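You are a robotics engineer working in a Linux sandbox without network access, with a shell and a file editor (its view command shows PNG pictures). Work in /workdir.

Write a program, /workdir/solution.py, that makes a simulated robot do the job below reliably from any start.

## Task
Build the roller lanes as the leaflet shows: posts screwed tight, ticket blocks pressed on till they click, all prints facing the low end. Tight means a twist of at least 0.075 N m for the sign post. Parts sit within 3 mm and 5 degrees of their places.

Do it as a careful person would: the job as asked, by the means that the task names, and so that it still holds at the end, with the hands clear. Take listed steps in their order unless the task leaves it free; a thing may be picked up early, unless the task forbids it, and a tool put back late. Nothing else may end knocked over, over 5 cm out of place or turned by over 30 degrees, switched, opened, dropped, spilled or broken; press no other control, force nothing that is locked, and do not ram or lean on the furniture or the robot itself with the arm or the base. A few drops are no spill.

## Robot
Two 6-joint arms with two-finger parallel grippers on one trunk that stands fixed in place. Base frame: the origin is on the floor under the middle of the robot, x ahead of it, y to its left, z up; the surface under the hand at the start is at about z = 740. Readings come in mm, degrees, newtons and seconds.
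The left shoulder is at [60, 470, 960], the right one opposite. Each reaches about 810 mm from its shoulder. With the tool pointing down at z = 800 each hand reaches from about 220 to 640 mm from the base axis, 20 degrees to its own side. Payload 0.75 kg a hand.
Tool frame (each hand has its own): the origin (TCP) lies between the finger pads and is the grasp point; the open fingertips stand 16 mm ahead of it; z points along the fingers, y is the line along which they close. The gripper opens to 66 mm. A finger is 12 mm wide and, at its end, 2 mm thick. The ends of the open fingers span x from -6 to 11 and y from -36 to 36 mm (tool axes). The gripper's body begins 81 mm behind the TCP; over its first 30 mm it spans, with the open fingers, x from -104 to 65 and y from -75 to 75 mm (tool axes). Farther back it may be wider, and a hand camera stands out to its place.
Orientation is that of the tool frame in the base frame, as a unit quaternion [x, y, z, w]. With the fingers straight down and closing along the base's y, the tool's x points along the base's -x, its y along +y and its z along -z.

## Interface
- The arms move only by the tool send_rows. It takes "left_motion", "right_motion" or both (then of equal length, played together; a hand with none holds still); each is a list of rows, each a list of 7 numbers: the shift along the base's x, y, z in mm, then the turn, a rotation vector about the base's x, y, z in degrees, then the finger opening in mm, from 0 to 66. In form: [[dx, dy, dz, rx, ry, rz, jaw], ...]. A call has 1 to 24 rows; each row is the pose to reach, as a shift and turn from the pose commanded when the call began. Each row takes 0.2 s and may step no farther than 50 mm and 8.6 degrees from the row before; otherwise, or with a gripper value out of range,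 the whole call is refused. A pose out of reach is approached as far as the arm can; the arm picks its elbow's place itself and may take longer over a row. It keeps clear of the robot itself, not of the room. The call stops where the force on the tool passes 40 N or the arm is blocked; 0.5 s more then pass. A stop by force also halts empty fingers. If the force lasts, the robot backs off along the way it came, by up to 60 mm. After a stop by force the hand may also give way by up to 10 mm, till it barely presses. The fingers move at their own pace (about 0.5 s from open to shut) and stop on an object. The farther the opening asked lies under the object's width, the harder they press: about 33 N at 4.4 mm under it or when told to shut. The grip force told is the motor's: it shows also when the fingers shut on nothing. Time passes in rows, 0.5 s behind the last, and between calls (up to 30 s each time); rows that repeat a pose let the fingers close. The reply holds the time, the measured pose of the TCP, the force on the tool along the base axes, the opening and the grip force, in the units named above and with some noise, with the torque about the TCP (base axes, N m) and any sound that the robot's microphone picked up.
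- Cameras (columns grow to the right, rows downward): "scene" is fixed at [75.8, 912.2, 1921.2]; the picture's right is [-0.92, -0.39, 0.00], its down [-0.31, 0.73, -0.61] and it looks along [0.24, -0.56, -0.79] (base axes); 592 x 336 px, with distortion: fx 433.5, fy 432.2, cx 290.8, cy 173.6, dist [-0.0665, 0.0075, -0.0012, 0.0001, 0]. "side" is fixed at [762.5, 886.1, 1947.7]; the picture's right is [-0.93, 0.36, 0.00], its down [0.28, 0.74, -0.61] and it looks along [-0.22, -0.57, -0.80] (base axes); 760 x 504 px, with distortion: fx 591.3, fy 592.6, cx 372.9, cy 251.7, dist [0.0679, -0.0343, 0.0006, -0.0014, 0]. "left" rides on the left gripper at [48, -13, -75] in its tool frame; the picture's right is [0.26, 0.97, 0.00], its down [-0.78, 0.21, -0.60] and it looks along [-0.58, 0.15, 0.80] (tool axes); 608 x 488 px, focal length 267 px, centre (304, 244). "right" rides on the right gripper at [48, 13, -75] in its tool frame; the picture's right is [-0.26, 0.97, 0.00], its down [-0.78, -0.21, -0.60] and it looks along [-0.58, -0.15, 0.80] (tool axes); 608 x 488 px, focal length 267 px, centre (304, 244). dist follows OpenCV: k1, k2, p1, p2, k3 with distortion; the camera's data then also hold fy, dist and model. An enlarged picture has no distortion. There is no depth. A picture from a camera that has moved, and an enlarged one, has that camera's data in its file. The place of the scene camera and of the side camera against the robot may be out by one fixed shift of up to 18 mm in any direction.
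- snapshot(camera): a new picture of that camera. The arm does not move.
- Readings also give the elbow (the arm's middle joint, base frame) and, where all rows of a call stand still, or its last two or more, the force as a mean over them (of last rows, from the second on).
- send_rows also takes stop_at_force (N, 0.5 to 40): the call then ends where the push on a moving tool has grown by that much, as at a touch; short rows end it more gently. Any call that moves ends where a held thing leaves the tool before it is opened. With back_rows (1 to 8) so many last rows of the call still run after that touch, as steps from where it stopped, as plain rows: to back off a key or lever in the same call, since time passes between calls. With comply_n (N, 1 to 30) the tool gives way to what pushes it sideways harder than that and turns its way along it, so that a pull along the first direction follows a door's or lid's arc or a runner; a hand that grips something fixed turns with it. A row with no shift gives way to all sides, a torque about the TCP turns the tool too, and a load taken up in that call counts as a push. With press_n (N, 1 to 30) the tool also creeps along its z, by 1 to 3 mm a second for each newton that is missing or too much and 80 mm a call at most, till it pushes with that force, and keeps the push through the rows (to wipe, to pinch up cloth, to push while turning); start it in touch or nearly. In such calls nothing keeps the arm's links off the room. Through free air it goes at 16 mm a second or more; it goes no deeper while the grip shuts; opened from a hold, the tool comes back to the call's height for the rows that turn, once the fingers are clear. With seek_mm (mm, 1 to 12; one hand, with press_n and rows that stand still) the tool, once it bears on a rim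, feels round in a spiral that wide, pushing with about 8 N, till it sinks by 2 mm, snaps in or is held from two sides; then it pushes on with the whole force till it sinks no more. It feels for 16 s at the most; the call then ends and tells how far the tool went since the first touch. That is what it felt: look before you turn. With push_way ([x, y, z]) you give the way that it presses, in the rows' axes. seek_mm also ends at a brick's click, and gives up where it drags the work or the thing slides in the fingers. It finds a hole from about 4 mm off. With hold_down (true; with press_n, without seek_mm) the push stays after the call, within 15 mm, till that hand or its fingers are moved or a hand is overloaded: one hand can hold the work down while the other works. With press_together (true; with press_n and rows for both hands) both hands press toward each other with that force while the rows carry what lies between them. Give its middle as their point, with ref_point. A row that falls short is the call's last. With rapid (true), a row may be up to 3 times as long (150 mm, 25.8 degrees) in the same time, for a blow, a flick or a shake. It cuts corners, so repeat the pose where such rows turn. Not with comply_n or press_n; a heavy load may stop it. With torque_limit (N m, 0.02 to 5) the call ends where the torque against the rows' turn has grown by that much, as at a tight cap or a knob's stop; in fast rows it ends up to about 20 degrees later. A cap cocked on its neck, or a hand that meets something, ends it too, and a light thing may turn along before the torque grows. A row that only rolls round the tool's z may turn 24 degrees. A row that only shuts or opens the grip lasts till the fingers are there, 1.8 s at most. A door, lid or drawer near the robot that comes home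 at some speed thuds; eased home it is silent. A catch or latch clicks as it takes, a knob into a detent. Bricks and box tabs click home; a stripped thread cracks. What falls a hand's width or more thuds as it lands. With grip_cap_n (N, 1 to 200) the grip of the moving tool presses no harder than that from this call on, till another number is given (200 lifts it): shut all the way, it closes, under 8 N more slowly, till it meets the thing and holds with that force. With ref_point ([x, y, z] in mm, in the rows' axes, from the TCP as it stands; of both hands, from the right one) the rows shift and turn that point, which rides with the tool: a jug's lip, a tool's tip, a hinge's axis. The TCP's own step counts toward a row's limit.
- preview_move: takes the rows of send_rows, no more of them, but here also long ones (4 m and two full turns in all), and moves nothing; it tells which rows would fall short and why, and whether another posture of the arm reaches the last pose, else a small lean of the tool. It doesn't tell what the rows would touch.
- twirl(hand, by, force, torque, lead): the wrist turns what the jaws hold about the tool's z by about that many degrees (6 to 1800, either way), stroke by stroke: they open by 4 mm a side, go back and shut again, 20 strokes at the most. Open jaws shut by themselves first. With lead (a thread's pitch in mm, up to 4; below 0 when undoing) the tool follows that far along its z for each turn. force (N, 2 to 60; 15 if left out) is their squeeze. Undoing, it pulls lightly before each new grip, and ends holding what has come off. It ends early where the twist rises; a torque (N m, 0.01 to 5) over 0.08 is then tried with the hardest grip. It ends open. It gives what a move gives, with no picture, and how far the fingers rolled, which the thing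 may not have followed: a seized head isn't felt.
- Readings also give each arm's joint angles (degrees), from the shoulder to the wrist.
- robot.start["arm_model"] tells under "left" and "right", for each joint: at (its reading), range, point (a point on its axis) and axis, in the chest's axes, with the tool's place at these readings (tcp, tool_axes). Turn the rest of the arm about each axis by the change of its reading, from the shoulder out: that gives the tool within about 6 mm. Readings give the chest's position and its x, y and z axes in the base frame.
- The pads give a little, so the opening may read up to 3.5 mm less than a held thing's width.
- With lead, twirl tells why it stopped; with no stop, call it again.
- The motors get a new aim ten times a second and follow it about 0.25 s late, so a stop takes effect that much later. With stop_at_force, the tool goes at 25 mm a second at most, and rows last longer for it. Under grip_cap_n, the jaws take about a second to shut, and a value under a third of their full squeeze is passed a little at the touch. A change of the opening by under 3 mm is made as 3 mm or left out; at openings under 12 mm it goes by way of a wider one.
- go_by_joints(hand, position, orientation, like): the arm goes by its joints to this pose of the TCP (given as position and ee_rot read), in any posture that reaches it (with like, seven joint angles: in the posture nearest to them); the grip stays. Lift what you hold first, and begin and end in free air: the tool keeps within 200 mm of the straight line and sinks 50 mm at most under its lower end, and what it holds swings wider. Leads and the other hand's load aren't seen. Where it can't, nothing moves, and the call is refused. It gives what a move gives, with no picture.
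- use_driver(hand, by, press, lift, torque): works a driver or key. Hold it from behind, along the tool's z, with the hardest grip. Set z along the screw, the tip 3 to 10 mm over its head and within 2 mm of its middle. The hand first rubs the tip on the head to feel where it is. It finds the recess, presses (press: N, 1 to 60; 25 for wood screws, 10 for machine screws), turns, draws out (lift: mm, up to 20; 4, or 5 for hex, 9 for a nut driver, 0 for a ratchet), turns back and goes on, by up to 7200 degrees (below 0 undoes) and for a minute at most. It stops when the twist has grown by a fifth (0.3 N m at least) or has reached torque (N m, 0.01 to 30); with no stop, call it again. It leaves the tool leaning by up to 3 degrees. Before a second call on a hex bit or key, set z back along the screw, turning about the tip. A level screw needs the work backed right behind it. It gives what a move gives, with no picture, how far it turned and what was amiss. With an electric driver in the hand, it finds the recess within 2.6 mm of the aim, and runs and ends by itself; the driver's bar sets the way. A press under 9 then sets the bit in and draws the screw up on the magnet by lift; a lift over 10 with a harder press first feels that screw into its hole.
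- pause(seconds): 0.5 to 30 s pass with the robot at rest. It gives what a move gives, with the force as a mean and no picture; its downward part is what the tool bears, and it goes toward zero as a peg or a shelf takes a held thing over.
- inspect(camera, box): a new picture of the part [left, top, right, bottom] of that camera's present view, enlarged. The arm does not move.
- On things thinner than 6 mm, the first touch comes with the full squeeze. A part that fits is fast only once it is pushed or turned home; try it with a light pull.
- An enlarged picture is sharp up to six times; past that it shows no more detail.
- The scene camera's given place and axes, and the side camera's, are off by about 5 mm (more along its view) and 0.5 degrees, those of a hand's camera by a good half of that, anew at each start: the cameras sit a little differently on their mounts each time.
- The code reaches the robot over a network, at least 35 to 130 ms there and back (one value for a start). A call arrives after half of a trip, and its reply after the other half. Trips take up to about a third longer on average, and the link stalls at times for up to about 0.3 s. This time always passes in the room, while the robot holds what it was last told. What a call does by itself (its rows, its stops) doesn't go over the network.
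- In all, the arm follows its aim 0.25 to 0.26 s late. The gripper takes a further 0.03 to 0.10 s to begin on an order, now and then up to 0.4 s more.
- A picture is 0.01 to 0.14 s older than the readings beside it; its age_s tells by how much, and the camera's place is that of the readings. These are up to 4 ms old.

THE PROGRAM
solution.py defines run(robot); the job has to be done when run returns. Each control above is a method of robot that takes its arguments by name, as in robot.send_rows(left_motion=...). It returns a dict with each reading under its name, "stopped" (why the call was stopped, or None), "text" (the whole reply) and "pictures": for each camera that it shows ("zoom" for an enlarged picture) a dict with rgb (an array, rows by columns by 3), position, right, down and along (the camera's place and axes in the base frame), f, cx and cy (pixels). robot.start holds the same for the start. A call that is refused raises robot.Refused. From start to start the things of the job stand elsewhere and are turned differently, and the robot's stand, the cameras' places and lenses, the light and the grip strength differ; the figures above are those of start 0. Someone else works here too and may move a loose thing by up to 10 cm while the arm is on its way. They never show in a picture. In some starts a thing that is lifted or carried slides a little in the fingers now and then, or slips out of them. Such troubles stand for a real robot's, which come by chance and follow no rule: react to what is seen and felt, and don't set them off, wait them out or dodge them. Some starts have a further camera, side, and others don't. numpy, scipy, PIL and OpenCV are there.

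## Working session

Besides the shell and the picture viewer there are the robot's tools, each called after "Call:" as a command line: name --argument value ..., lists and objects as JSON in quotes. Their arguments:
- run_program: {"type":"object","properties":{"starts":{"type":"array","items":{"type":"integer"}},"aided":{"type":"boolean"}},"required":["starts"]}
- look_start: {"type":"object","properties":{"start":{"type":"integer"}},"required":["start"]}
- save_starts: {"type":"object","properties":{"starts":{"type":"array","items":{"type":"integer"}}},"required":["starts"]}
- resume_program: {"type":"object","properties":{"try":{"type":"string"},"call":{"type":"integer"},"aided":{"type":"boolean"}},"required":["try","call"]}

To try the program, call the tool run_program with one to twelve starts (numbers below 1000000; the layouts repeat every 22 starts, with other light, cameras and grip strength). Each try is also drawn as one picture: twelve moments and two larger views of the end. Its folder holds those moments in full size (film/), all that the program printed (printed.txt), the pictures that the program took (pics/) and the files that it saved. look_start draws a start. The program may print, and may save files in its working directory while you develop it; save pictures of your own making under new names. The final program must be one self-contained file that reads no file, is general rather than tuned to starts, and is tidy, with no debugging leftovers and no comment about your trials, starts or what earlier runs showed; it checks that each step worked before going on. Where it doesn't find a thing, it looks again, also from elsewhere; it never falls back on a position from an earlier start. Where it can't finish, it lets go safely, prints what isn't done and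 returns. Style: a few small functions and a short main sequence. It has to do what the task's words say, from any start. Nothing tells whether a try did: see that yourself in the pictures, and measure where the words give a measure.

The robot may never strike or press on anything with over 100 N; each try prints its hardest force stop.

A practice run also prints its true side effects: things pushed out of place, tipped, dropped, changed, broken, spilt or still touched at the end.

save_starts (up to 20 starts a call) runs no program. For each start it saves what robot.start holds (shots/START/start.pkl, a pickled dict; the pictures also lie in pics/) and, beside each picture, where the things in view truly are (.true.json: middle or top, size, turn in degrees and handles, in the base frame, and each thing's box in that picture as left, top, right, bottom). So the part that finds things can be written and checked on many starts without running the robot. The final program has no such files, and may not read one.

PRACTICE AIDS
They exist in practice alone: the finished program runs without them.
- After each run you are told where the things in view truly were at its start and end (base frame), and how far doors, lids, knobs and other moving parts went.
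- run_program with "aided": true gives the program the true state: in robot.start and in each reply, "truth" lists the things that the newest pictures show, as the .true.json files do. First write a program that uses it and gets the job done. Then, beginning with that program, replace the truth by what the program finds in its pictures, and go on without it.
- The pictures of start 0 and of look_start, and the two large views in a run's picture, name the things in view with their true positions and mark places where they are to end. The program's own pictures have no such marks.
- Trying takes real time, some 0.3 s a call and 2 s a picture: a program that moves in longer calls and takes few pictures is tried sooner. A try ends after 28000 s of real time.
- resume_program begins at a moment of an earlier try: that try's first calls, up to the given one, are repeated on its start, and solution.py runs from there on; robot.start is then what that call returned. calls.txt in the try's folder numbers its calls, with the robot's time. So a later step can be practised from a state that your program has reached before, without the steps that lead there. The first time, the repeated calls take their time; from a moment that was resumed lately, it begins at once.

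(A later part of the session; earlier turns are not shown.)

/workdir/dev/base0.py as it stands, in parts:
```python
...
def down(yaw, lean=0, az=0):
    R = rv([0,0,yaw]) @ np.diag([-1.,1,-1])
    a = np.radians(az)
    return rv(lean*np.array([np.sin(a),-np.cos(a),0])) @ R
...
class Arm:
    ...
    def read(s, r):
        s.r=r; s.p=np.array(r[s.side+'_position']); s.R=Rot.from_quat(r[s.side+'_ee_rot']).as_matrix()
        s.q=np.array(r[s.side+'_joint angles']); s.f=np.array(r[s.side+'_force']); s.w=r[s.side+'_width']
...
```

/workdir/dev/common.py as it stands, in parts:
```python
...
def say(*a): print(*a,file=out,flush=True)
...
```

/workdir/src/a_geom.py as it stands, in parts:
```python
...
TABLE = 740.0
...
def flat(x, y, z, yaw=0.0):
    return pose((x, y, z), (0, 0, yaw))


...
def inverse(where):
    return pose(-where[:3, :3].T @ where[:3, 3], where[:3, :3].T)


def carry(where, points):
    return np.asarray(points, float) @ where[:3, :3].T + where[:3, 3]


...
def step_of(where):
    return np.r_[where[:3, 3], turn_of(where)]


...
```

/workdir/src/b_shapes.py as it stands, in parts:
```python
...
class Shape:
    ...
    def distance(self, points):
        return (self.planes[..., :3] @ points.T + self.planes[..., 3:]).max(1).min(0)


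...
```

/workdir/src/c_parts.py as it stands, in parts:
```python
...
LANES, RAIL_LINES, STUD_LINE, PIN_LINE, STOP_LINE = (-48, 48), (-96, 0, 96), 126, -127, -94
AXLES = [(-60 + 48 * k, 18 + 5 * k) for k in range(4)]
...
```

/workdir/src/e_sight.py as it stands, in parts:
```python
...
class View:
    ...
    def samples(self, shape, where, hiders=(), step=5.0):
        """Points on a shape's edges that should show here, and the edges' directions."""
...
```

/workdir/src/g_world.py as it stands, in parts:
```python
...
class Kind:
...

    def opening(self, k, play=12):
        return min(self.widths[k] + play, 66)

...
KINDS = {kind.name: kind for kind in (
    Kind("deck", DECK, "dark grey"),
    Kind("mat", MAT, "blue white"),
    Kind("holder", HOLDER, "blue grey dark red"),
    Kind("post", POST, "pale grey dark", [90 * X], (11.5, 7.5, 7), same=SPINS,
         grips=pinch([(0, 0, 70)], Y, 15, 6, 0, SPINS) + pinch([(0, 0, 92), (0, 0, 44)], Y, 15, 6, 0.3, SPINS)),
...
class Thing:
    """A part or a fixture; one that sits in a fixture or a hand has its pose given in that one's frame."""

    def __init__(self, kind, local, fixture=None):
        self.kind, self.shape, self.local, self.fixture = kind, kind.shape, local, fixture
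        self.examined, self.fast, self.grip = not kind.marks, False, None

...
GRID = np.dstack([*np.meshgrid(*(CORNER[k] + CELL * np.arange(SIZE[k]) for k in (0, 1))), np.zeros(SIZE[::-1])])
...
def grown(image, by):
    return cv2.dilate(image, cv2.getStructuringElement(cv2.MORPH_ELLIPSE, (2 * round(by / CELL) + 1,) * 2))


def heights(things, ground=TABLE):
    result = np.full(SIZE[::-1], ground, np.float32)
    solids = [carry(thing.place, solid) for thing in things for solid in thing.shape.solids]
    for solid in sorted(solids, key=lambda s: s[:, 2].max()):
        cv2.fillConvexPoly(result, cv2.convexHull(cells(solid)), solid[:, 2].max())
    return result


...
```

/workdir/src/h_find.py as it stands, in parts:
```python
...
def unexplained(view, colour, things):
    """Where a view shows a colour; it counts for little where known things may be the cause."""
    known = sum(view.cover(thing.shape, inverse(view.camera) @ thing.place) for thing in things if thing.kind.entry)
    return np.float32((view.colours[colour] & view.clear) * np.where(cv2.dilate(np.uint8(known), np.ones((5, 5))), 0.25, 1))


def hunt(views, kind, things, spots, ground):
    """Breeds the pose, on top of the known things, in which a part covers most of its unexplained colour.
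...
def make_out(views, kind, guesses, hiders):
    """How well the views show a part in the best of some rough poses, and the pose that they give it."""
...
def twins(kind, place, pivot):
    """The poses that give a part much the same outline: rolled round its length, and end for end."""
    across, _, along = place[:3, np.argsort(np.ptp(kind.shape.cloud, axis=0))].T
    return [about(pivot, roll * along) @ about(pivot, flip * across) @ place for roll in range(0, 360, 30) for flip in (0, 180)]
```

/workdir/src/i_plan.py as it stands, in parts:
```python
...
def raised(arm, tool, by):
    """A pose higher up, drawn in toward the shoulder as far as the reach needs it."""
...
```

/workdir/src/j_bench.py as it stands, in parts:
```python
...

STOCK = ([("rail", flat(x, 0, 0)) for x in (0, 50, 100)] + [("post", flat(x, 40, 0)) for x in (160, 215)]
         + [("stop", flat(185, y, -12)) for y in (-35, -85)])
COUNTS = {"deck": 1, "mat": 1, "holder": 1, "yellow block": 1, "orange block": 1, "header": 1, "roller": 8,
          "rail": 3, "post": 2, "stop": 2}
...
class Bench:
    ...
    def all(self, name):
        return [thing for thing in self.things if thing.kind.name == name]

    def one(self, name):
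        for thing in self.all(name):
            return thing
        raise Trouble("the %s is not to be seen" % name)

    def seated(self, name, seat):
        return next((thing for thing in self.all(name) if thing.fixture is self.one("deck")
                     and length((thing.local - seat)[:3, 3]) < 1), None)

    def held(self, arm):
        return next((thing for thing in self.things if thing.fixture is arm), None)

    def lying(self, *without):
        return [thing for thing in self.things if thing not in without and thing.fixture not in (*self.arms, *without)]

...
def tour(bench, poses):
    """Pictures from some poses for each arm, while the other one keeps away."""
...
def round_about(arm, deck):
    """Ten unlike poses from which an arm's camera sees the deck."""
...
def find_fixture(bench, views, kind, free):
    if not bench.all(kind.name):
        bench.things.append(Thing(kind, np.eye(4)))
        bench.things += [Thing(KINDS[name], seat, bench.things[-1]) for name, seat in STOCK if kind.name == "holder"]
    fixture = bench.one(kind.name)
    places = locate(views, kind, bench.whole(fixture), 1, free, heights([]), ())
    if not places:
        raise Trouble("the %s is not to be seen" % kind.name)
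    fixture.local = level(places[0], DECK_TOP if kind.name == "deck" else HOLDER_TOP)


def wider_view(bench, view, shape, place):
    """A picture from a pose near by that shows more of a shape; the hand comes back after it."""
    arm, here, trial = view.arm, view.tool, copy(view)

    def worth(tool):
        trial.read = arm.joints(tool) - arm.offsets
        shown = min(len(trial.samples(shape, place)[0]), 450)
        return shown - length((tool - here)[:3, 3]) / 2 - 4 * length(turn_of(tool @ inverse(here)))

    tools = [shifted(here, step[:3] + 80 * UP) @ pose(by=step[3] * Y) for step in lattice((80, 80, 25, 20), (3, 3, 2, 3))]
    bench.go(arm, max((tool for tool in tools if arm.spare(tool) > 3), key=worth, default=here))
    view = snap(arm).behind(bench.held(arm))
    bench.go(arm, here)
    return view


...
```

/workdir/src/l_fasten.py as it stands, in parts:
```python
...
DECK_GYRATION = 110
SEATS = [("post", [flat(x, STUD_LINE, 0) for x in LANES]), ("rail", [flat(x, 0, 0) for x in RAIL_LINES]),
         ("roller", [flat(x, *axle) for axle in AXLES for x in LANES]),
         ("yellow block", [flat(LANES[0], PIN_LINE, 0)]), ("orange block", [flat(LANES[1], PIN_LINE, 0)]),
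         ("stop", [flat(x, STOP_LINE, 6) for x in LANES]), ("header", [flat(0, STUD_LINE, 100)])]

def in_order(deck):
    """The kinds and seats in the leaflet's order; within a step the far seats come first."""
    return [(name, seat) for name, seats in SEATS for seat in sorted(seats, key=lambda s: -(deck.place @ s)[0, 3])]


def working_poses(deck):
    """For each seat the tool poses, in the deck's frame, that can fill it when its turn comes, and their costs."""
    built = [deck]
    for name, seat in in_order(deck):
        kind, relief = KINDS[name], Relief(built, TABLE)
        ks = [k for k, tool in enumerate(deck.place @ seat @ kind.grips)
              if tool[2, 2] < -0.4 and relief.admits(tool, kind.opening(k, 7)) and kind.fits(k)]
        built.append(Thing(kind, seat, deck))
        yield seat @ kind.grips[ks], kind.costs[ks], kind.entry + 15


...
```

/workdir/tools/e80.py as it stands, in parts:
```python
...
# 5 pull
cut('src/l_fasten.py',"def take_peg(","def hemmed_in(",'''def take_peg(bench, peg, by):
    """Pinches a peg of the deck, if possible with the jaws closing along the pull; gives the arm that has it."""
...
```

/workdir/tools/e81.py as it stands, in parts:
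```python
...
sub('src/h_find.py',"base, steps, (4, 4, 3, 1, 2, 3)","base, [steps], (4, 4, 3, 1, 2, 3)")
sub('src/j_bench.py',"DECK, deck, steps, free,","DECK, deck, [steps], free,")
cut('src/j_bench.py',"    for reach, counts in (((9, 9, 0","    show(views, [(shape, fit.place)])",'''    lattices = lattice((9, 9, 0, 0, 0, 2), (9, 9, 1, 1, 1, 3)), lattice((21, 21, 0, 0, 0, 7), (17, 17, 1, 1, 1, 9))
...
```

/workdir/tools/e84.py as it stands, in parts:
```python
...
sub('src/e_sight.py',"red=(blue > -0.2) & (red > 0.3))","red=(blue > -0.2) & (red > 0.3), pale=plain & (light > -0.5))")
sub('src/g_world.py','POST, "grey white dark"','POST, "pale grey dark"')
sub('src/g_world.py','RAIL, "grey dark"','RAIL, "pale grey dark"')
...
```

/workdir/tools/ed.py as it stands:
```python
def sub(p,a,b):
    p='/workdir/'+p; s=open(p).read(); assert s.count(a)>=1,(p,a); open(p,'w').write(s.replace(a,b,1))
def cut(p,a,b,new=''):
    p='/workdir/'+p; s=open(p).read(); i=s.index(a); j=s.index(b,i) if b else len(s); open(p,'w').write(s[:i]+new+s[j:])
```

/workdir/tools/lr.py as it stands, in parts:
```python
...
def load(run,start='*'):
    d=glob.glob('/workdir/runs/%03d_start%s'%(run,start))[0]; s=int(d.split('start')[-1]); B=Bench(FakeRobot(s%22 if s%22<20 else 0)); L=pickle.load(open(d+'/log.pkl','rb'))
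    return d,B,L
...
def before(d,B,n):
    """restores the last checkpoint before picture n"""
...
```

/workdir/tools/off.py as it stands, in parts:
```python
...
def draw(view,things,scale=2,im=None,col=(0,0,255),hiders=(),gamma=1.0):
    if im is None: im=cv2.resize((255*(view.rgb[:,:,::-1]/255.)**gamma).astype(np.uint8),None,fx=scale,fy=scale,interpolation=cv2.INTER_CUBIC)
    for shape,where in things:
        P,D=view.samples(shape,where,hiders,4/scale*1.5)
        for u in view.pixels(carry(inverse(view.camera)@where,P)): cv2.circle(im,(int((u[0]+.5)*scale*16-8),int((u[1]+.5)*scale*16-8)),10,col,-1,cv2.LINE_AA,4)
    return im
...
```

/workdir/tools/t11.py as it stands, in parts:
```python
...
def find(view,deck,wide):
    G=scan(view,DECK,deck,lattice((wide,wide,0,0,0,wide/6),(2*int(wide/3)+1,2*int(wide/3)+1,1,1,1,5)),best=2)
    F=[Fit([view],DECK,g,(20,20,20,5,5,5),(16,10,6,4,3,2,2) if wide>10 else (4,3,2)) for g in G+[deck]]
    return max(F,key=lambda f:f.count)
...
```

```bash
cd /workdir && cat src/e_sight.py src/f_calib.py src/i_plan.py; cat tools/t58.py tools/lr.py tools/dry.py tools/dryall.sh tools/ed.py
```

```text
# ---------------------------------------------------------------- pictures

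class View:
    """A picture from a hand camera, with the place that the arm's calibration gives it."""

    def __init__(self, arm, picture):
        self.arm, self.read, self.width, self.rgb = arm, arm.read, arm.width, picture["rgb"]
        self.focal, self.centre = picture["f"], np.array([picture["cx"], picture["cy"]]) - 0.5
        self.size = np.array(self.rgb.shape[1::-1])
        axes = Rotation.from_matrix(np.column_stack([picture[k] for k in ("right", "down", "along")]))
        arm.mounts.append(step_of(inverse(arm.forward(arm.read)) @ pose(picture["position"], axes.as_matrix())))
        self.blind = fingers(self.width)
        self.smooth = cv2.GaussianBlur(self.rgb.astype(np.float32), (0, 0), 0.8)

    @property
    def tool(self):
        return self.arm.forward(self.read + self.arm.offsets)

    @property
    def camera(self):
        return self.tool @ self.arm.lens

    def pixels(self, points):
        """Where points given in the camera's frame show."""
        return points[..., :2] / np.maximum(points[..., 2:], 1.0) * self.focal + self.centre

    def cover(self, shape, where):
        """The pixels that a shape covers, from its pose in the camera's frame."""
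        mask = np.zeros(self.size[::-1], np.uint8)
        for solid in shape.solids:
            cv2.fillConvexPoly(mask, cv2.convexHull(self.pixels(carry(where, solid)).astype(np.int32)), 1)
        return mask

    @cached_property
    def clear(self):
        """The pixels that the fingers, and what they hold, leave free."""
        mask = self.cover(self.blind, inverse(self.arm.lens))
        mask[[0, -1]] = mask[:, [0, -1]] = 1
        return cv2.dilate(mask, np.ones((7, 7), np.uint8)) == 0

    def behind(self, load):
        """The same view, blind where a held part shows."""
        view = copy(self)
        if load:
            view.blind += load.shape.at(load.local)
            vars(view).pop("clear", None)
        return view

    def pick(self, image, pixels):
        column, row = np.moveaxis(np.clip(np.rint(pixels), 0, self.size - 1).astype(int), -1, 0)
        return image[row, column]

    def shows(self, points):
        return (points[..., 2] > 15) & self.pick(self.clear, self.pixels(points))

    def samples(self, shape, where, hiders=(), step=5.0):
        """Points on a shape's edges that should show here, and the edges' directions."""
        local = inverse(self.camera) @ where
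        eye = inverse(local)[:3, 3]
        a, b, one, other = shape.edges.transpose(1, 0, 2)
        live = ((a - eye) * one).sum(1) * ((a - eye) * other).sum(1) <= 0
        a, b = a[live], b[live]
        near, far = carry(local, a), carry(local, b)
        spans = length(np.cross(near, far)) / np.maximum(length(near + far) / 2, 60) ** 2 * self.focal
        ends = np.cumsum(spans)
        marks = np.arange(step / 2, ends[-1], step)
        edge = np.searchsorted(ends, marks)
        points = b[edge] + ((ends[edge] - marks) / spans[edge])[:, None] * (a - b)[edge]
        keep = self.shows(carry(local, points))
        for other_shape, other_place in [(shape, where), *hiders]:
            into = inverse(other_place) @ where
            keep[keep] = ~other_shape.hides(carry(into, eye), carry(into, points[keep]))
        return points[keep], unit(b - a)[edge][keep]

    def across(self, local, points, along):
        """The pixels of edge points and the edges' normals in the picture."""
        at = self.pixels(carry(local, points))
        way = unit(self.pixels(carry(local, points + along)) - at)
        return at, way[:, ::-1] * [-1, 1]

    def nearest_edges(self, at, normal, reach):
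        """For each pixel the best edge along its normal, and how plain that edge is."""
        steps = np.arange(-reach - 1.5, reach + 1.6, 0.5)
        spots = at[:, None] + steps[:, None] * normal[:, None]
        sideways = normal[:, None, ::-1] * [1.5, -1.5]
        colours = np.mean([cv2.remap(self.smooth, (spots + k * sideways).astype(np.float32), None, cv2.INTER_LINEAR,
                                     borderMode=cv2.BORDER_REPLICATE) for k in (-1, 0, 1)], axis=0)
        change = length(colours[:, 2:] - colours[:, :-2])
        before, middle, after = change[:, :-2], change[:, 1:-1], change[:, 2:]
        contrast = middle / (colours[:, 2:-2].mean(2) + 25)
        worth = ((middle >= before) & (middle > after) & (contrast > 0.035)) * np.sqrt(contrast.clip(0, 0.4))
        best = np.arange(len(at)), (worth * np.exp(-(steps[2:-2] / reach) ** 2)).argmax(1)
        bend = np.minimum(before[best] - 2 * middle[best] + after[best], -1e-6)
        shift = steps[2:-2][best[1]] + (0.25 * (before[best] - after[best]) / bend).clip(-0.5, 0.5)
        return at + shift[:, None] * normal, (worth[best] > 0) * np.minimum(contrast[best] / 0.12, 1)

    @cached_property
    def colours(self):
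        """Masks of the colours of the job, with the table's wood for a white balance."""
        logs = np.log(self.smooth + 4)
        red, blue = logs[..., 0] - logs[..., 1], logs[..., 2] - logs[..., 1]
        wooden = (abs(red - 0.2) < 0.15) & (abs(blue + 0.35) < 0.18) & (logs[..., 1] > 4.3)
        if wooden.mean() > 0.08:
            self.arm.wood = [np.median(x[wooden]) for x in (red, blue, logs[..., 1])]
        red, blue, light = red - self.arm.wood[0] + 0.2, blue - self.arm.wood[1] - 0.32, logs[..., 1] - self.arm.wood[2]
        plain = (abs(red + 0.02) < 0.12) & (abs(blue) < 0.13)
        masks = dict(wood=(abs(red - 0.2) < 0.12) & (abs(blue + 0.34) < 0.17), white=plain & (light > 0.1),
                     grey=plain & (abs(light + 0.25) < 0.5), dark=plain & (light < -0.5), blue=abs(blue - 0.4) < 0.2,
                     navy=blue > 0.62, yellow=(blue < -0.7) & (red < 0.2), orange=(blue < -0.5) & (red > 0.36),
                     red=(blue > -0.2) & (red > 0.3), pale=plain & (light > -0.5))
        for printed in ("navy", "yellow", "orange"):
            masks[printed] = cv2.morphologyEx(np.uint8(masks[printed]), cv2.MORPH_CLOSE, np.ones((21, 21))) > 0
        return masks

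    @cached_property
    def slopes(self):
        """The strongest colour change at each pixel, as a vector of length up to 1."""
        change = np.stack([cv2.Sobel(self.smooth, -1, 1 - k, k) / 8 for k in (0, 1)], -1)
        change = np.take_along_axis(change, length(change).argmax(2)[..., None, None], 2)[:, :, 0]
        contrast = length(change) / (self.smooth.mean(2) + 25)
        return unit(change) * ((contrast - 0.01) / 0.05).clip(0, 1)[..., None]


class Fit:
    """The pose near a guess at which a shape's edges lie best on the edges in some views.

    spread says how far off the guess may be, in mm and degrees along the shape's own axes.
    """

    def __init__(self, views, shape, guess, spread, reaches=(6, 4, 3, 2), hiders=()):
        self.place, self.share, self.count = guess, 0.0, 0
        self.knowledge = prior = np.diag(1 / np.square(spread, dtype=float))
        for reach in reaches:
            self.pairs = [p for p in (self.match(view, shape, hiders, reach) for view in views) if p]
            if not self.pairs:
                return
            for _ in range(4):
                miss, slope, plain = (np.concatenate(x) for x in zip(*(self.misses(*p) for p in self.pairs)))
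                weight = plain / (1 + (miss / (0.3 * reach)) ** 2) ** 2
                self.knowledge = slope.T * weight @ slope + prior
                pull = slope.T * weight @ miss - prior @ step_of(inverse(guess) @ self.place)
                self.place = stepped(self.place, np.linalg.solve(self.knowledge, pull))
            self.weight, self.count = weight, int(np.sum((plain > 0) & (abs(miss) < 1)))
            self.share = self.count / len(miss)

    def match(self, view, shape, hiders, reach):
        points, along = view.samples(shape, self.place, hiders)
        if len(points):
            at, normal = view.across(inverse(view.camera) @ self.place, points, along)
            return (view, points, normal, *view.nearest_edges(at, normal, reach))

    def misses(self, view, points, normal, found, plain):
        local = inverse(view.camera) @ self.place
        seen = carry(local, points)
        slope = np.c_[normal, -(normal * seen[:, :2]).sum(1) / seen[:, 2]] * view.focal / seen[:, 2:] @ local[:3, :3]
        return ((found - view.pixels(seen)) * normal).sum(1), np.c_[slope, np.radians(np.cross(points, slope))], plain

    @property
    def doubt(self):
        return np.sqrt(np.diag(np.linalg.inv(self.knowledge)))


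def scan(view, shape, guess, steps, hiders=(), best=2):
    """Those steps from a guess that put the shape's edges best on the picture's."""
    points, along = view.samples(shape, guess, hiders)
    if len(points) < 8:
        return []
    points, along = (x[::len(points) // 150 + 1] for x in (points, along))
    local = inverse(view.camera) @ guess
    turns = local[:3, :3] @ turn(steps[:, 3:])
    seen = points @ turns.transpose(0, 2, 1) + carry(local, steps[:, :3])[:, None]
    at = view.pixels(seen)
    way = unit(view.pixels(seen + along @ turns.transpose(0, 2, 1)) - at)
    slope = view.pick(view.slopes, at)
    agree = abs(way[..., 0] * slope[..., 1] - way[..., 1] * slope[..., 0]) - abs((way * slope).sum(2))
    score, found = (agree * view.pick(view.clear, at)).mean(1), []
    for _ in range(best):
        k = score.argmax()
        found.append(stepped(guess, steps[k]))
        score[length(at - at[k]).mean(1) < 3] = -1
    return found


def lattice(spread, counts):
    return np.array(list(itertools.product(*(np.linspace(-s, s, n) if n > 1 else [0] for s, n in zip(spread, counts)))))


# ---------------------------------------------------------------- calibration

def calibrate(arms, sights, deck):
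    """Joint offsets, camera mounts and the deck's pose that agree with all sights of the deck.

    A sight is a view, the deck's pose in its camera and the weights of that pose.
    """
    usual = np.tile(np.r_[np.full(6, 3.0), np.full(3, 3.0), np.full(3, 0.3)], len(arms))

    def misfit(values):
        for arm, own in zip(arms, values[3:].reshape(-1, 12)):
            arm.offsets, arm.mount_error = own[:6], own[6:]
        where = flat(*values[:2], DECK_TOP, values[2])
        misses = [weights @ step_of(inverse(view.camera @ seen) @ where) for view, seen, weights in sights]
        return np.concatenate([m / (1 + m @ m / 60) ** 0.25 for m in misses] + [values[3:] / usual])

    first = np.concatenate([deck[:2, 3], [yaw_of(deck)], *(np.r_[arm.offsets, arm.mount_error] for arm in arms)])
    values = least_squares(misfit, first, method="lm", xtol=1e-5, ftol=1e-5).x
    misses = misfit(values)[:6 * len(sights)].reshape(-1, 6)
    return flat(*values[:2], DECK_TOP, values[2]), length(misses)


def sight_of(view, fit):
    scatter = np.linalg.inv(fit.knowledge) + np.diag(np.repeat([0.25, 0.05], 3) ** 2)
    return view, inverse(view.camera) @ fit.place, np.linalg.cholesky(np.linalg.inv(scatter)).T


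# ---------------------------------------------------------------- planning

Grip = namedtuple("Grip", "arm k nudge opening")
DEAR = 7.0
NUDGES = np.array(list(itertools.product((0, -15, 15, -30, 30, -45, 45), (0, -8, 8, -20, 20, -32, 32, -44, 44, -54, 54))))


def strain(arm, tools, lift=0.0):
    """What tool poses cost an arm: leaning, the ends of its range and earlier mishaps count, out of reach is endless."""
    lean, costs = angle(tools[..., :3, 2], -UP), np.full(tools.shape[:-2], np.inf)
    near = (lean < 75) & (arm.stretch(tools) < REACH)
    if near.any():
        spare = np.minimum(arm.spare(tools[near]), arm.spare(pose(lift * UP) @ tools[near]) + 3)
        far = (arm.stretch(tools[near]) - 560).clip(0)
        costs[near] = np.where(spare > 3, (lean[near] / 40) ** 2 + (far / 40) ** 2 + 6 / spare.clip(1), np.inf)
    for mishap in arm.mishaps:
        costs += 2.5 * (length((tools - mishap)[..., :3, 3]) < 90) * (abs(tools - mishap)[..., :3, :3].max((-2, -1)) < 0.3)
    return costs


def cheapest(costs, limit=DEAR):
    """The indices of an array's entries under a limit, the least first."""
    under = np.argwhere(costs < limit)
    return [tuple(index) for index in under[np.argsort(costs[costs < limit], kind="stable")]]


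def raised(arm, tool, by):
    """A pose higher up, drawn in toward the shoulder as far as the reach needs it."""
    tool = shifted(tool, by * UP)
    inward = unit((arm.shoulder - tool[:3, 3]) * [1, 1, 0])
    while arm.stretch(tool) > REACH - 2 and length((arm.shoulder - tool[:3, 3])[:2]) > 200:
        tool = shifted(tool, 2 * inward)
    return tool


def askew(kind, place, k, nudge):
    """The tool poses of some grips, turned about the point held: round the upright, and rolled across the jaws."""
    tools, points = place @ kind.grips[k], carry(place, kind.points[k])
    tools[..., :3, 3] -= points
    tools[..., :3, :] = turn(nudge[0] * UP) @ turn(nudge[1] * unit(np.cross(tools[..., :3, 1], UP))) @ tools[..., :3, :]
    tools[..., :3, 3] += points
    return tools


class Takes:
    """The ways for an arm to take a part. A loose part may be met askew, as the closing fingers swing it into line."""

    def __init__(self, arm, thing, relief, nudged):
        self.arm, self.thing, self.relief = arm, thing, relief
        kind, place = thing.kind, thing.place
        self.nudges = NUDGES if nudged and not thing.fixture else NUDGES[:1]
        self.costs = np.full((len(self.nudges), len(kind.grips)), np.inf)
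        axes = place[2, :3] @ kind.grips[:, :3, :3]
        ks = np.flatnonzero((axes[:, 2] < -0.2) & (abs(axes[:, 1]) < 0.6))
        for costs, nudge in zip(self.costs, self.nudges):
            costs[ks] = strain(arm, askew(kind, place, ks, nudge), 10) + kind.costs[ks] + length(nudge) / 20

    def grip(self, n, k):
        """This way as a grip, or None where the hand has no room."""
        kind, place, nudge = self.thing.kind, self.thing.place, self.nudges[n]
        tool, slant = askew(kind, place, k, nudge), 0.6 * abs(nudge[0]) + 0.4 * abs(nudge[1]) * (kind.name != "roller")
        for play, least in ((12, -2.5), (5, -3)) if n else ((12, 0.5),):
            opening = kind.opening(k, play + round(slant))
            if (self.relief.admits(tool, opening, least) and self.relief.admits(backed(tool, 20), opening) and kind.fits(k)
                    and (not n or self.swings(tool, opening, k, nudge))):
                return Grip(self.arm, k, nudge, opening)

    def swings(self, tool, opening, k, nudge):
        """Whether the fingers get round the part as it lies, and it has room to swing into line."""
        kind, place = self.thing.kind, self.thing.place
        swung = carry(askew(kind, place, k, nudge * [1, 0]) @ inverse(kind.grips[k]), kind.shape.cloud)
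        return self.relief.room(swung[swung[:, 2] > TABLE + 12], 2) > -8 and apart(hand(opening), tool, kind.shape, place) > 1.4


class Sets:
    """What it costs an arm to set a part down, in each grip, at the best of some places."""

    def __init__(self, arm, kind, places, relief):
        self.arm, self.kind, self.places, self.relief = arm, kind, places, relief
        self.costs = strain(arm, places[:, None] @ kind.grips, kind.entry + 15) + kind.costs
        self.least, self.tried = self.costs.min(0), set()

    def cost(self, k):
        while (n := self.costs[:, k].argmin(), k) not in self.tried and self.costs[n, k] < DEAR:
            self.tried.add((n, k))
            tool, opening = self.places[n] @ self.kind.grips[k], self.kind.opening(k, 7)
            free = self.relief.admits(tool, opening) and self.kind.fits(k)
            self.costs[n, k] += 0.7 * (not self.relief.admits(tool, opening, 3, 4)) if free else np.inf
        self.least[k] = self.costs[n, k] if self.costs[n, k] < DEAR else np.inf
        return self.least[k]


class Relay:
    """What it costs an arm to hand a part on to the arm that sets it down, in each grip."""

    def __init__(self, arm, onward):
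        self.arm, self.kind, self.onward, self.relief = arm, onward.kind, onward, onward.relief
        self.least, self.known = self.kind.costs + onward.least.min() + 2.5, {}

    def cost(self, k):
        kind = self.kind
        if kind.likeness[k] not in self.known and len(self.known) < 100 and kind.fits(k):
            self.known[kind.likeness[k]] = 2 + meeting(self.arm, inverse(kind.grips[k]), kind.widths[k], self.onward, 3, 7)[0]
        return self.known.get(kind.likeness[k], np.inf)


@lru_cache(maxsize=2)
def offers(arm):
    """Tool poses in which an arm can hold a part out to the other one, and their costs."""
    tools = np.array([pointing((x, arm.sign * 15, 985), heading, lean, -arm.sign * toward) for x in (270, 350)
                      for heading in range(0, 360, 20) for lean in (15, 35, 55, 72) for toward in range(0, 181, 30)])
    spare = np.minimum(arm.spare(tools), arm.spare(tools @ pose((0, 0, -60))))
    return tools[spare > 8], 6 / spare[spare > 8]


def meeting(giver, hold, width, onward, tries=15, clear=5):
    """The best way to pass a held part to the other hand: its cost, the giver's pose and the taker's grip."""
    taker, kind, (tools, costs), best = onward.arm, onward.kind, offers(giver), (np.inf, None, None)
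    takings = hold @ kind.grips
    splay = angle(takings[:, :3, 2], Z)
    elsewhere = length(carry(hold, kind.points) - (2.5, 0, 8)) > 2 * clear
    awkward = np.where(elsewhere & (splay > 55), ((splay - 100) / 60) ** 2, np.inf)
    for k, in cheapest(awkward + onward.least, 2 * DEAR)[:600]:
        if awkward[k] + onward.least[k] > best[0] or not tries:
            break
        room = apart(hand(round(width)), np.eye(4), hand(kind.opening(k)), takings[k])
        if room > clear and apart(hand(round(width)), np.eye(4), hand(66), backed(takings[k], 55)) > clear + 2:
            spare = np.minimum(taker.spare(tools @ takings[k]), taker.spare(tools @ backed(takings[k], 70)))
            gap = giver.sign * (tools @ [0, 0, -HAND, 1] - tools @ takings[k] @ [0, 0, -HAND, 1])[:, 1]
            total = np.where((spare > 8) & (gap > 170), costs + 6 / spare.clip(1) + 60 / gap.clip(1), np.inf) + awkward[k]
            free = (n for n, in cheapest(total) if onward.relief.admits(tools[n], width, 30)
                    and onward.relief.admits(tools[n] @ takings[k], 66, 30))
            n = next(free, None)
            cost = np.inf if n is None else total[n] + onward.cost(k) + max(7 - room, 0)
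            tries -= cost < np.inf
            if cost < best[0]:
                best = cost, tools[n], k
    return best


def plan(take, onward, limit):
    """The cost and the grip of the cheapest way under a limit to take a part and pass it on, or set it down."""
    best, floor = (limit, None), take.costs + onward.least
    for n, k in cheapest(floor, limit):
        if floor[n, k] > best[0] - 0.3:
            break
        grip = take.grip(n, k) if take.costs[n, k] + onward.least[k] < best[0] else None
        if grip and take.costs[n, k] + onward.cost(k) < best[0]:
            best = take.costs[n, k] + onward.cost(k), grip
    return best


def travel(arm, goal, relief, load):
    """Swings an arm to a pose, over or round whatever is in between."""
    points = np.vstack([fingers(round(arm.width)).cloud[::3], PALM_POINTS, load[::2]])
    ends = [relief.room(carry(tool, points)) for tool in (arm.tool, goal)]
    asides = [(0, up) for up in range(0, 300, 50)] + [(90, 0), (90, 90)]
    for away, back in sorted(itertools.product(asides, repeat=2), key=np.sum):
        marks = [raised(arm, backed(tool, by), up) for tool, (by, up) in ((arm.tool, away), (goal, back)) if by or up]
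        joints = arm.joints(np.array([arm.tool, *marks, goal]))
        path = np.vstack([np.linspace(a, b, 14) for a, b in zip(joints, joints[1:])])
        if (all(arm.spare(mark) > 0 for mark in marks)
                and all(relief.room(carry(arm.forward(q), points)) > min(25, min(ends) - 3) for q in path)):
            return arm.swing(*marks, goal)
    raise Trouble("no free way for the %s hand" % arm.side)
from lr import *
d,B,L=load(32,5); before(d,B,28); V=views(B,L,27)[:12]
kind=KINDS['rail']; things=B.lying(); hiders=[(t.shape,t.place) for t in things]
spots=GRID[(B.table>0)&(B.ground==TABLE)]
for _ in range(2):
    t=time.time(); p,c=hunt(V,kind,things,spots,B.ground); print(step_of(p@pose(kind.middle)),c,time.time()-t)
    s,p2=make_out(V,kind,twins(kind,p,c),hiders); print(s,step_of(p2@pose(kind.middle)),time.time()-t)
    if not _: ims=[cv2.resize(np.vstack([draw(V[i],[(kind.shape,p2)],1,im=draw(V[i],[(kind.shape,p)],1,col=(0,255,0))),cv2.cvtColor(np.uint8(255*unexplained(V[i],'pale',things)),8)]),None,fx=.6,fy=.6) for i in (4,5,10)]
    things=things+[Thing(kind,p2)]
cv2.imwrite('../tmp/m.jpg',np.hstack(ims))
from off import *
import off
def load(run,start='*'):
    d=glob.glob('/workdir/runs/%03d_start%s'%(run,start))[0]; s=int(d.split('start')[-1]); B=Bench(FakeRobot(s%22 if s%22<20 else 0)); L=pickle.load(open(d+'/log.pkl','rb'))
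    return d,B,L
def restore(B,d):
    d=pickle.load(open(d,'rb'))
    for A,own in zip(B.arms,d['arms']): A.__dict__.update({k:v for k,v in own.items() if k not in('robot','reply')})
    B.__dict__.update({k:v for k,v in d['bench'].items() if k!='robot'}); B.things=[Thing(KINDS[n],None) for n,_,_ in d['things']]
    for t,(_,f,own) in zip(B.things,d['things']): t.__dict__.update(own); t.fixture=None if f is None else B.arms[f=='right'] if isinstance(f,str) else B.things[f]
def views(B,L,n):
    A=dict(zip(('left','right'),B.arms)); return [view_of(A,e) for e in L if e['kind']=='pic' and e['n']==n]
def before(d,B,n):
    """restores the last checkpoint before picture n"""
    import re
    call=None
    for l in open(d+'/out.txt'):
        if l.startswith('== call'): call=int(l.split()[2])
        if '[s%03d]'%n in l: break
    restore(B,d+'/ck%04d.pkl'%call)
"""dry run of build() on the offline stock of a layout, with a perfect mock arm and mock sight"""
import sys,traceback
from lay import *
import lay, off
G=off.__dict__
VERB='-v' in sys.argv
def say(*a):
    if VERB or str(a[0]).startswith(('spot',)): print(*a)
    if a[0] in('hand over',): N['over']+=1
    if a[0]=='plan': N['plans']=N.get('plans','')+' '+a[1][0]+a[3]+('n' if a[5].any() else '')
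G['say']=say
N={}
WIDTH=[0]
def world(s):
    B=Bench(FakeRobot(s)); W=pickle.load(open(f'/workdir/tmp/stock_{s}.pkl','rb')); B.table,B.ground=W['table'],W['ground']
    for n,p,f in W['things']:
        B.things.append(Thing(KINDS[n],p,f and B.one(f))); B.things[-1].examined=True
    for t in B.all('header'):
        h=[x for x in truths(s) if x['name']=='header sign'][0]
        if abs((yaw_of(t.place)-h['yaw']+180)%360-180)>90: t.local=t.local@about((0,-12,0),180*Z)
    return B
class Mock:
    Refused=KeyError
    def __init__(s,start): s.start=start
    def send_rows(s,**k):
        N['calls']+=1; N['rows']+=max(map(len,k.values()))
        return {'stopped':None,'text':'','left_torque':[0,0,0],'right_torque':[0,0,0]}
    def snapshot(s,camera): N['pics']+=1; return {'pictures':s.start['pictures']}
    def inspect(s,camera,box): N['pics']+=1; return {'pictures':{'zoom':s.start['pictures'][camera]}}
def heed(a,reply):
    a.reply=reply
    for _ in range(3): a.read=a.aim-a.sag(a.read)-a.band*a.slack
    if a.jaw>0: a.width=a.jaw; a.was=False
    elif not getattr(a,'was',False): a.width=WIDTH[0]; a.was=True
    sp=a.spare(a.tool)
    if sp<-3: print('   beyond range %.0f'%sp,a.side,[f.name for f in traceback.extract_stack()[-7:-2]],a.read.round(),a.stretch(a.tool).round())
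Arm.heed=heed
def press(a,*k): a.snapped=True
Arm.press=press
Arm.effort=lambda a,*k:np.zeros(6)
_close=close_on
def close_on(arm,tool,opening,width,name): WIDTH[0]=width-1; _close(arm,tool,opening,width,name); WIDTH[0]=13.6
G['close_on']=close_on
class F:
    def __init__(s,views,shape,guess,*a,**k): s.place=guess; s.share=.9; s.count=300; s.doubt=np.zeros(6)
G['Fit']=F; G['best_fit']=F
_View=View
def snap(arm,part=None):
    N['pics']+=1; m=list(arm.mounts); v=_View(arm,arm.robot.start['pictures'][arm.side]); arm.mounts=m; return v
G['snap']=snap
def checkpoint(B,tag=''):
    if VERB: print('==',tag,N)
G['checkpoint']=checkpoint
def prepare(s):
    B=world(s); R=Mock(B.robot.start); B.robot=R; N.update(calls=0,rows=0,pics=0,over=0,plans=''); WIDTH[0]=13.6
    for a in B.arms: a.robot=R; _View(a,R.start['pictures'][a.side]); a.swing(a.home)
    return B
if __name__=='__main__':
  for s in [int(x) for x in sys.argv[1:] if x[0]!='-']:
    B=prepare(s); t=time.time()
    for _ in range(3):
      try: build(B); print(s,'OK',*N.values(),'%.0fs'%(time.time()-t)); break
      except Trouble as e: print(s,'TROUBLE',e,[(f.name,f.lineno) for f in traceback.extract_tb(e.__traceback__)][1:],*N.values(),'%.0fs'%(time.time()-t)); stand_back(B)
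    sys.stdout.flush()
#!/bin/bash
cd /workdir/tools
A=(); B=(); i=0; for s in ${@:-$(seq 0 19)}; do if ((i%2)); then B+=($s); else A+=($s); fi; i=$((i+1)); done
(OMP_NUM_THREADS=1 OPENBLAS_NUM_THREADS=1 timeout 560 python3 dry.py ${A[@]} > ../tmp/dry_a.txt 2>&1 & OMP_NUM_THREADS=1 OPENBLAS_NUM_THREADS=1 timeout 560 python3 dry.py ${B[@]} > ../tmp/dry_b.txt 2>&1; wait)
cat ../tmp/dry_a.txt ../tmp/dry_b.txt | grep -v '^spot' | cut -c1-220
def sub(p,a,b):
    p='/workdir/'+p; s=open(p).read(); assert s.count(a)>=1,(p,a); open(p,'w').write(s.replace(a,b,1))
def cut(p,a,b,new=''):
    p='/workdir/'+p; s=open(p).read(); i=s.index(a); j=s.index(b,i) if b else len(s); open(p,'w').write(s[:i]+new+s[j:])
```

```bash
cd /workdir/tools && cat > e85.py <<'EOF'
from ed import *
# seats move up to the bench section
s=open('/workdir/src/l_fasten.py').read()
i=s.index('SEATS = ['); j=s.index('def in_order')
cut('src/l_fasten.py','SEATS = [','def in_order','\n\n')
cut('src/l_fasten.py','def in_order','def working_poses')
cut('src/j_bench.py','STOCK = (','COUNTS =','''SEATS = {"holder": {"rail": [flat(x, 0, 0) for x in (0, 50, 100)], "post": [flat(x, 40, 0) for x in (160, 215)],
                    "stop": [flat(185, y, -12) for y in (-35, -85)]},
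         "deck": {"post": [flat(x, STUD_LINE, 0) for x in LANES], "rail": [flat(x, 0, 0) for x in RAIL_LINES],
                  "roller": [flat(x, *axle) for axle in AXLES for x in LANES],
                  "yellow block": [flat(LANES[0], PIN_LINE, 0)], "orange block": [flat(LANES[1], PIN_LINE, 0)],
                  "stop": [flat(x, STOP_LINE, 6) for x in LANES], "header": [flat(0, STUD_LINE, 100)]}}
''')
cut('src/j_bench.py','    def seated(','    def held(','''    def seats(self, fixture):
        """A fixture's seats in the leaflet's order, the far ones of a step first: the kind, the seat and what is in it."""
        for name, seats in SEATS[fixture.kind.name].items():
            for seat in sorted(seats, key=lambda seat: -(fixture.place @ seat)[0, 3]):
                there = (thing for thing in self.all(name) if thing.fixture is fixture and abs(thing.local - seat)[:3, 3].max() < 1)
                yield KINDS[name], seat, next(there, None)

''')
sub('src/j_bench.py','''        bench.things += [Thing(KINDS[name], seat, bench.things[-1]) for name, seat in STOCK if kind.name == "holder"]
''','''        if kind.name == "holder":
            bench.things += [Thing(part, seat, bench.things[-1]) for part, seat, _ in bench.seats(bench.things[-1])]
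''')
sub('src/j_bench.py','def wider_view(','''def find_stray(bench, views, kind):
    """Looks for a missing part in the empty seats and on top of the other things; gives whether it is found."""
    things, fixtures = bench.lying(), [bench.one(name) for name in SEATS]
    hiders = [(thing.shape, thing.place) for thing in things]
    seats = [(seat, fixture) for fixture in fixtures for part, seat, there in bench.seats(fixture) if part is kind and not there]
    found = [make_out(views, kind, [fixture.place @ seat], hiders) for seat, fixture in seats]
    spots = GRID[(grown(heights(things), 40) > TABLE) & (grown(bench.ground, 60) == TABLE) & (bench.table > 0)]
    for _ in range(3):
        found.append(make_out(views, kind, twins(kind, *hunt(views, kind, things, spots, bench.ground)), hiders))
        things.append(Thing(kind, found[-1][1]))
    score, place = max(found, key=lambda find: find[0])
    say("  stray", kind.name, [("%.2f" % score, carry(place, kind.middle).round().tolist()) for score, place in found], step_of(place))
    show(sorted(views, key=lambda view: len(view.samples(kind.shape, place, hiders)[0]))[-2:], [(kind.shape, place)], hiders)
    if score > 0.62:
        homes = (Thing(kind, seat, fixture) for seat, fixture in seats)
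        bench.things.append(next((thing for thing in homes if kind.sits(place, thing.place)), Thing(kind, place, stray=True)))
    return score > 0.62


def find_missing(bench, views):
    """Takes more pictures round the deck if parts are missing, and looks for these."""
    missing = [KINDS[name] for name, count in COUNTS.items() if KINDS[name].entry for _ in range(count - len(bench.all(name)))]
    if missing:
        views = views + tour(bench, lambda arm: [raised(arm, tool, 70) for tool in round_about(arm, bench.one("deck").place)[::2]])
    for kind in missing:
        find_stray(bench, views, kind)


def wider_view(''')
sub('src/g_world.py','''    def opening(self, k, play=12):''','''    def sits(self, place, seat):
        """Whether a part in this pose is true in a seat, if not yet quite down."""
        points = carry(inverse(seat) @ place, self.shape.cloud)
        rise = np.clip((points - self.shape.cloud)[:, 2].mean(), 0, self.home)
        return self.shape.distance(points - rise * Z).max() < 4

    def opening(self, k, play=12):''')
sub('src/g_world.py','''local, fixture=None):
        self.kind, self.shape, self.local, self.fixture = kind, kind.shape, local, fixture
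        self.examined, self.fast, self.grip = not kind.marks, False, None''','''local, fixture=None, stray=False):
        self.kind, self.shape, self.local, self.fixture = kind, kind.shape, local, fixture
        self.examined, self.stray, self.fast, self.grip = not kind.marks, stray, False, None''')
EOF
python3 e85.py && cd .. && ./build.sh dev/common.py && cat tools/off.py && cat > tools/t58.py <<'EOF'
from lr import *
import off
run,start,n=map(int,sys.argv[1:4])
d,B,L=load(run,start); before(d,B,n+1); V=views(B,L,n)[:12]
for t in B.things: t.stray=False
ims=[]
def show(vs,things,hiders=()): ims.extend(draw(v,things,1) for v in vs)
off.show=show; off.say=print
t=time.time(); print([(n,c-len(B.all(n))) for n,c in COUNTS.items() if c>len(B.all(n))])
print(find_stray(B,V,KINDS[sys.argv[4]]),time.time()-t,B.things[-1].fixture)
cv2.imwrite('../tmp/m.jpg',np.hstack(ims))
EOF
cd tools && python3 t58.py 32 5 27 rail; grep -n "TROUBLE\|== call" ../runs/032_start2/out.txt | cut -c1-200 | head -12
```

```text
"""offline helpers: load src, fake arms"""
import sys,pickle,glob,json,time
sys.path.insert(0,'/workdir/tools')
for f in sorted(glob.glob('/workdir/src/*.py')): exec(compile(open(f).read(),f,'exec'),globals())
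from util import loadpic, grid
from mont import mont
say=show=state=checkpoint=peek=lambda *a:None
np.set_printoptions(precision=2, suppress=True, linewidth=200)
class FakeRobot:
    def __init__(s,start): s.start=pickle.load(open(f'/workdir/shots/{start}/start.pkl','rb'))
def arms_for(start):
    r=FakeRobot(start); return {s:Arm(r,s) for s in ('left','right')}
def view_of(A,e):
    if e['pic']['rgb'].ndim<3: e['pic']['rgb']=cv2.imdecode(e['pic']['rgb'],1)
    a=A[e['side']]; a.read=e['read']; a.width=e['width']; return View(a,e['pic'])
def draw(view,things,scale=2,im=None,col=(0,0,255),hiders=(),gamma=1.0):
    if im is None: im=cv2.resize((255*(view.rgb[:,:,::-1]/255.)**gamma).astype(np.uint8),None,fx=scale,fy=scale,interpolation=cv2.INTER_CUBIC)
    for shape,where in things:
        P,D=view.samples(shape,where,hiders,4/scale*1.5)
        for u in view.pixels(carry(inverse(view.camera)@where,P)): cv2.circle(im,(int((u[0]+.5)*scale*16-8),int((u[1]+.5)*scale*16-8)),10,col,-1,cv2.LINE_AA,4)
    return im
def ray(view,uv):
    c=view.camera; return c[:3,3],unit(c[:3,:3]@np.r_[(np.array(uv,float)-view.centre)/view.focal,1])
def meet(rays):
    M=[np.eye(3)-np.outer(d,d) for o,d in rays]; p=np.linalg.solve(sum(M),sum(m@o for m,(o,d) in zip(M,rays)))
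    return p,[round(float(length(m@(p-o))),2) for m,(o,d) in zip(M,rays)]
def on_plane(r,where,axis,value):
    i=inverse(where); o=carry(i,r[0]); d=i[:3,:3]@r[1]; return o+d*(value-o[axis])/d[axis]
def load_run(run):
    run=glob.glob(f'/workdir/runs/{run:03d}_*')[0] if isinstance(run,int) else run
    start=int(run.split('start')[-1]); A=arms_for(start); c=pickle.load(open(f'/workdir/tmp/cal_{start}.pkl','rb'))
    for s,a in A.items(): a.offsets,a.mount_error,a.mounts=c[s]
    L=pickle.load(open(run+'/log.pkl','rb')); V={}
    for e in L:
        if e['kind']=='pic': v=view_of(A,e); v.entry=e; V.setdefault(e['tag'],[]).append(v)
    return A,V,c['deck'],L
def rectify(view,where,axis,value,us,vs,k=6,gamma=.7,step=10):
    ax=[i for i in range(3) if i!=axis]; U,W=np.meshgrid(np.arange(us[0],us[1],1/k),np.arange(vs[1],vs[0],-1/k)); P=np.full(U.shape+(3,),float(value)); P[...,ax[0]]=U; P[...,ax[1]]=W
    im=cv2.remap((255*(view.rgb[:,:,::-1]/255.)**gamma).astype(np.uint8),view.pixels(carry(inverse(view.camera)@where,P)).astype(np.float32),None,cv2.INTER_CUBIC)
    for u in range(-400,400,step):
        for w in range(-400,400,step):
            p=(int((u-us[0])*k),int((vs[1]-w)*k)); cv2.drawMarker(im,p,(0,0,255),0,4,1)
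        cv2.putText(im,str(u),(int((u-us[0])*k)-8,10),0,.35,(0,255,255),1); cv2.putText(im,str(u),(0,int((vs[1]-u)*k)+4),0,.35,(0,255,255),1)
    return im
def param_fit(views,build,p0,where,reaches=(8,6,4,3,2,2),sig=2.0,free=(3,3,3,.3,.3,2),wob=(.4,.4,.4,.1,.1,.1),hiders=()):
    names=list(p0); p=np.array([p0[n] for n in names],float); pf=p.copy(); n=len(p); x=np.zeros(6*(len(views)+1))
    mk=lambda p:build(**dict(zip(names,p)))
    for reach in reaches:
        S=mk(p); dE=[(mk(p+np.eye(n)[k]*.01).edges-S.edges)/.01 for k in range(n)]; rows=[]; res=[]; ws=[]
        for i,v in enumerate(views):
            f=Fit.__new__(Fit); f.place=stepped(stepped(where,x[:6]),x[6*i+6:6*i+12]); m=f.match(v,S,hiders,reach)
            if m is None: continue
            miss,slope,plain=f.misses(*m); P=m[1]; a,b=S.edges[:,0],S.edges[:,1]; d=b-a
            t=(((P[:,None]-a)*d).sum(2)/np.maximum((d*d).sum(1),1e-9)).clip(0,1); k=length(P[:,None]-a-t[...,None]*d).argmin(1); t=t[np.arange(len(P)),k][:,None]
            J=np.zeros((len(P),n+len(x)))
            for j in range(n): J[:,j]=((dE[j][k,0]*(1-t)+dE[j][k,1]*t)*slope[:,:3]).sum(1)
            J[:,n:n+6]=slope; J[:,n+6*i+6:n+6*i+12]=slope; rows.append(J); res.append(miss); ws.append(plain)
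        J=np.vstack(rows); r=np.concatenate(res); w0=np.concatenate(ws); W=1/np.r_[np.full(n,sig),free,np.tile(wob,len(views))]**2; d=np.zeros(J.shape[1]); cur=np.r_[p-pf,x]
        for it in range(6):
            w=w0/(1+((r-J@d)/(.3*reach))**2)**2; H=J.T*w@J+np.diag(W); d=np.linalg.solve(H,J.T*w@r-W*cur)
        p=p+d[:n]; x=x+d[n:]
    sd=np.sqrt(np.diag(np.linalg.inv(H)))
    print(' '.join('%s=%.2f(%.2f)'%t for t in zip(names,p,sd))); where=stepped(where,x[:6]); print(' pose',where[:3,3],yaw_of(where),'share %.2f'%np.mean((abs(r-J@d)<1)&(w0>0)))
    return mk(p),[stepped(where,x[6*i+6:6*i+12]) for i in range(len(views))]
[('rail', 1)]
  stray rail [('0.30', [576.0, -181.0, 783.0]), ('0.32', [431.0, 95.0, 792.0]), ('0.17', [427.0, -10.0, 791.0]), ('0.31', [430.0, -111.0, 787.0]), ('0.34', [735.0, 229.0, 827.0]), ('0.55', [681.0, 160.0, 815.0]), ('0.40', [702.0, 142.0, 958.0])] [ 672.06  134.61  822.76 -108.78  -18.9   -41.42]
False 11.752920389175415 None
13:== call 75 clock 120.3 real 174 stock
64:== call 158 clock 252.2 real 276 deck
86:== call 197 clock 309.9 real 324 post
110:== call 275 clock 488.4 real 469 post
142:== call 325 clock 565.8 real 530 post
161:== call 383 clock 707.1 real 624 post
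193:== call 440 clock 798.3 real 690 rail
206:TROUBLE the right arm was stopped: stopped in row 1 (right hand): the held thing left the tool; the commanded pose is now the measured one [('build', 1849), ('install', 1565), ('insert', 1435), ('
219:== call 492 clock 879.1 real 747 stock
232:TROUBLE the right arm was stopped: stopped in row 5 (right hand): the force on the tool passed its limit at 41 N (the readings are from after the stop); the commanded pose is now the measured one 
263:== call 543 clock 962.9 real 827 stock
276:TROUBLE the right arm was stopped: stopped in row 6 (right hand): the force on the tool passed its limit at 40 N (the readings are from after the stop); the commanded pose is now the measured one 
```

```bash
cd /workdir/tools && cat > t59.py <<'EOF'
from lr import *
run,start,n=map(int,sys.argv[1:4])
d,B,L=load(run,start); before(d,B,n+1); V=views(B,L,n)[:12]
things=B.lying()
ims=[]
for v in V:
    m=unexplained(v,'pale',things); im=v.rgb[:,:,::-1].copy(); im[m>.5]=(255,0,255); im[(m>0)&(m<.5)]=(0,200,0); ims.append(cv2.resize(im,None,fx=.6,fy=.6))
cv2.imwrite('../tmp/m.jpg',np.vstack([np.hstack(ims[i:i+4]) for i in (0,4,8)]))
EOF
python3 t59.py 32 5 27
```

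```text
(no output)
```

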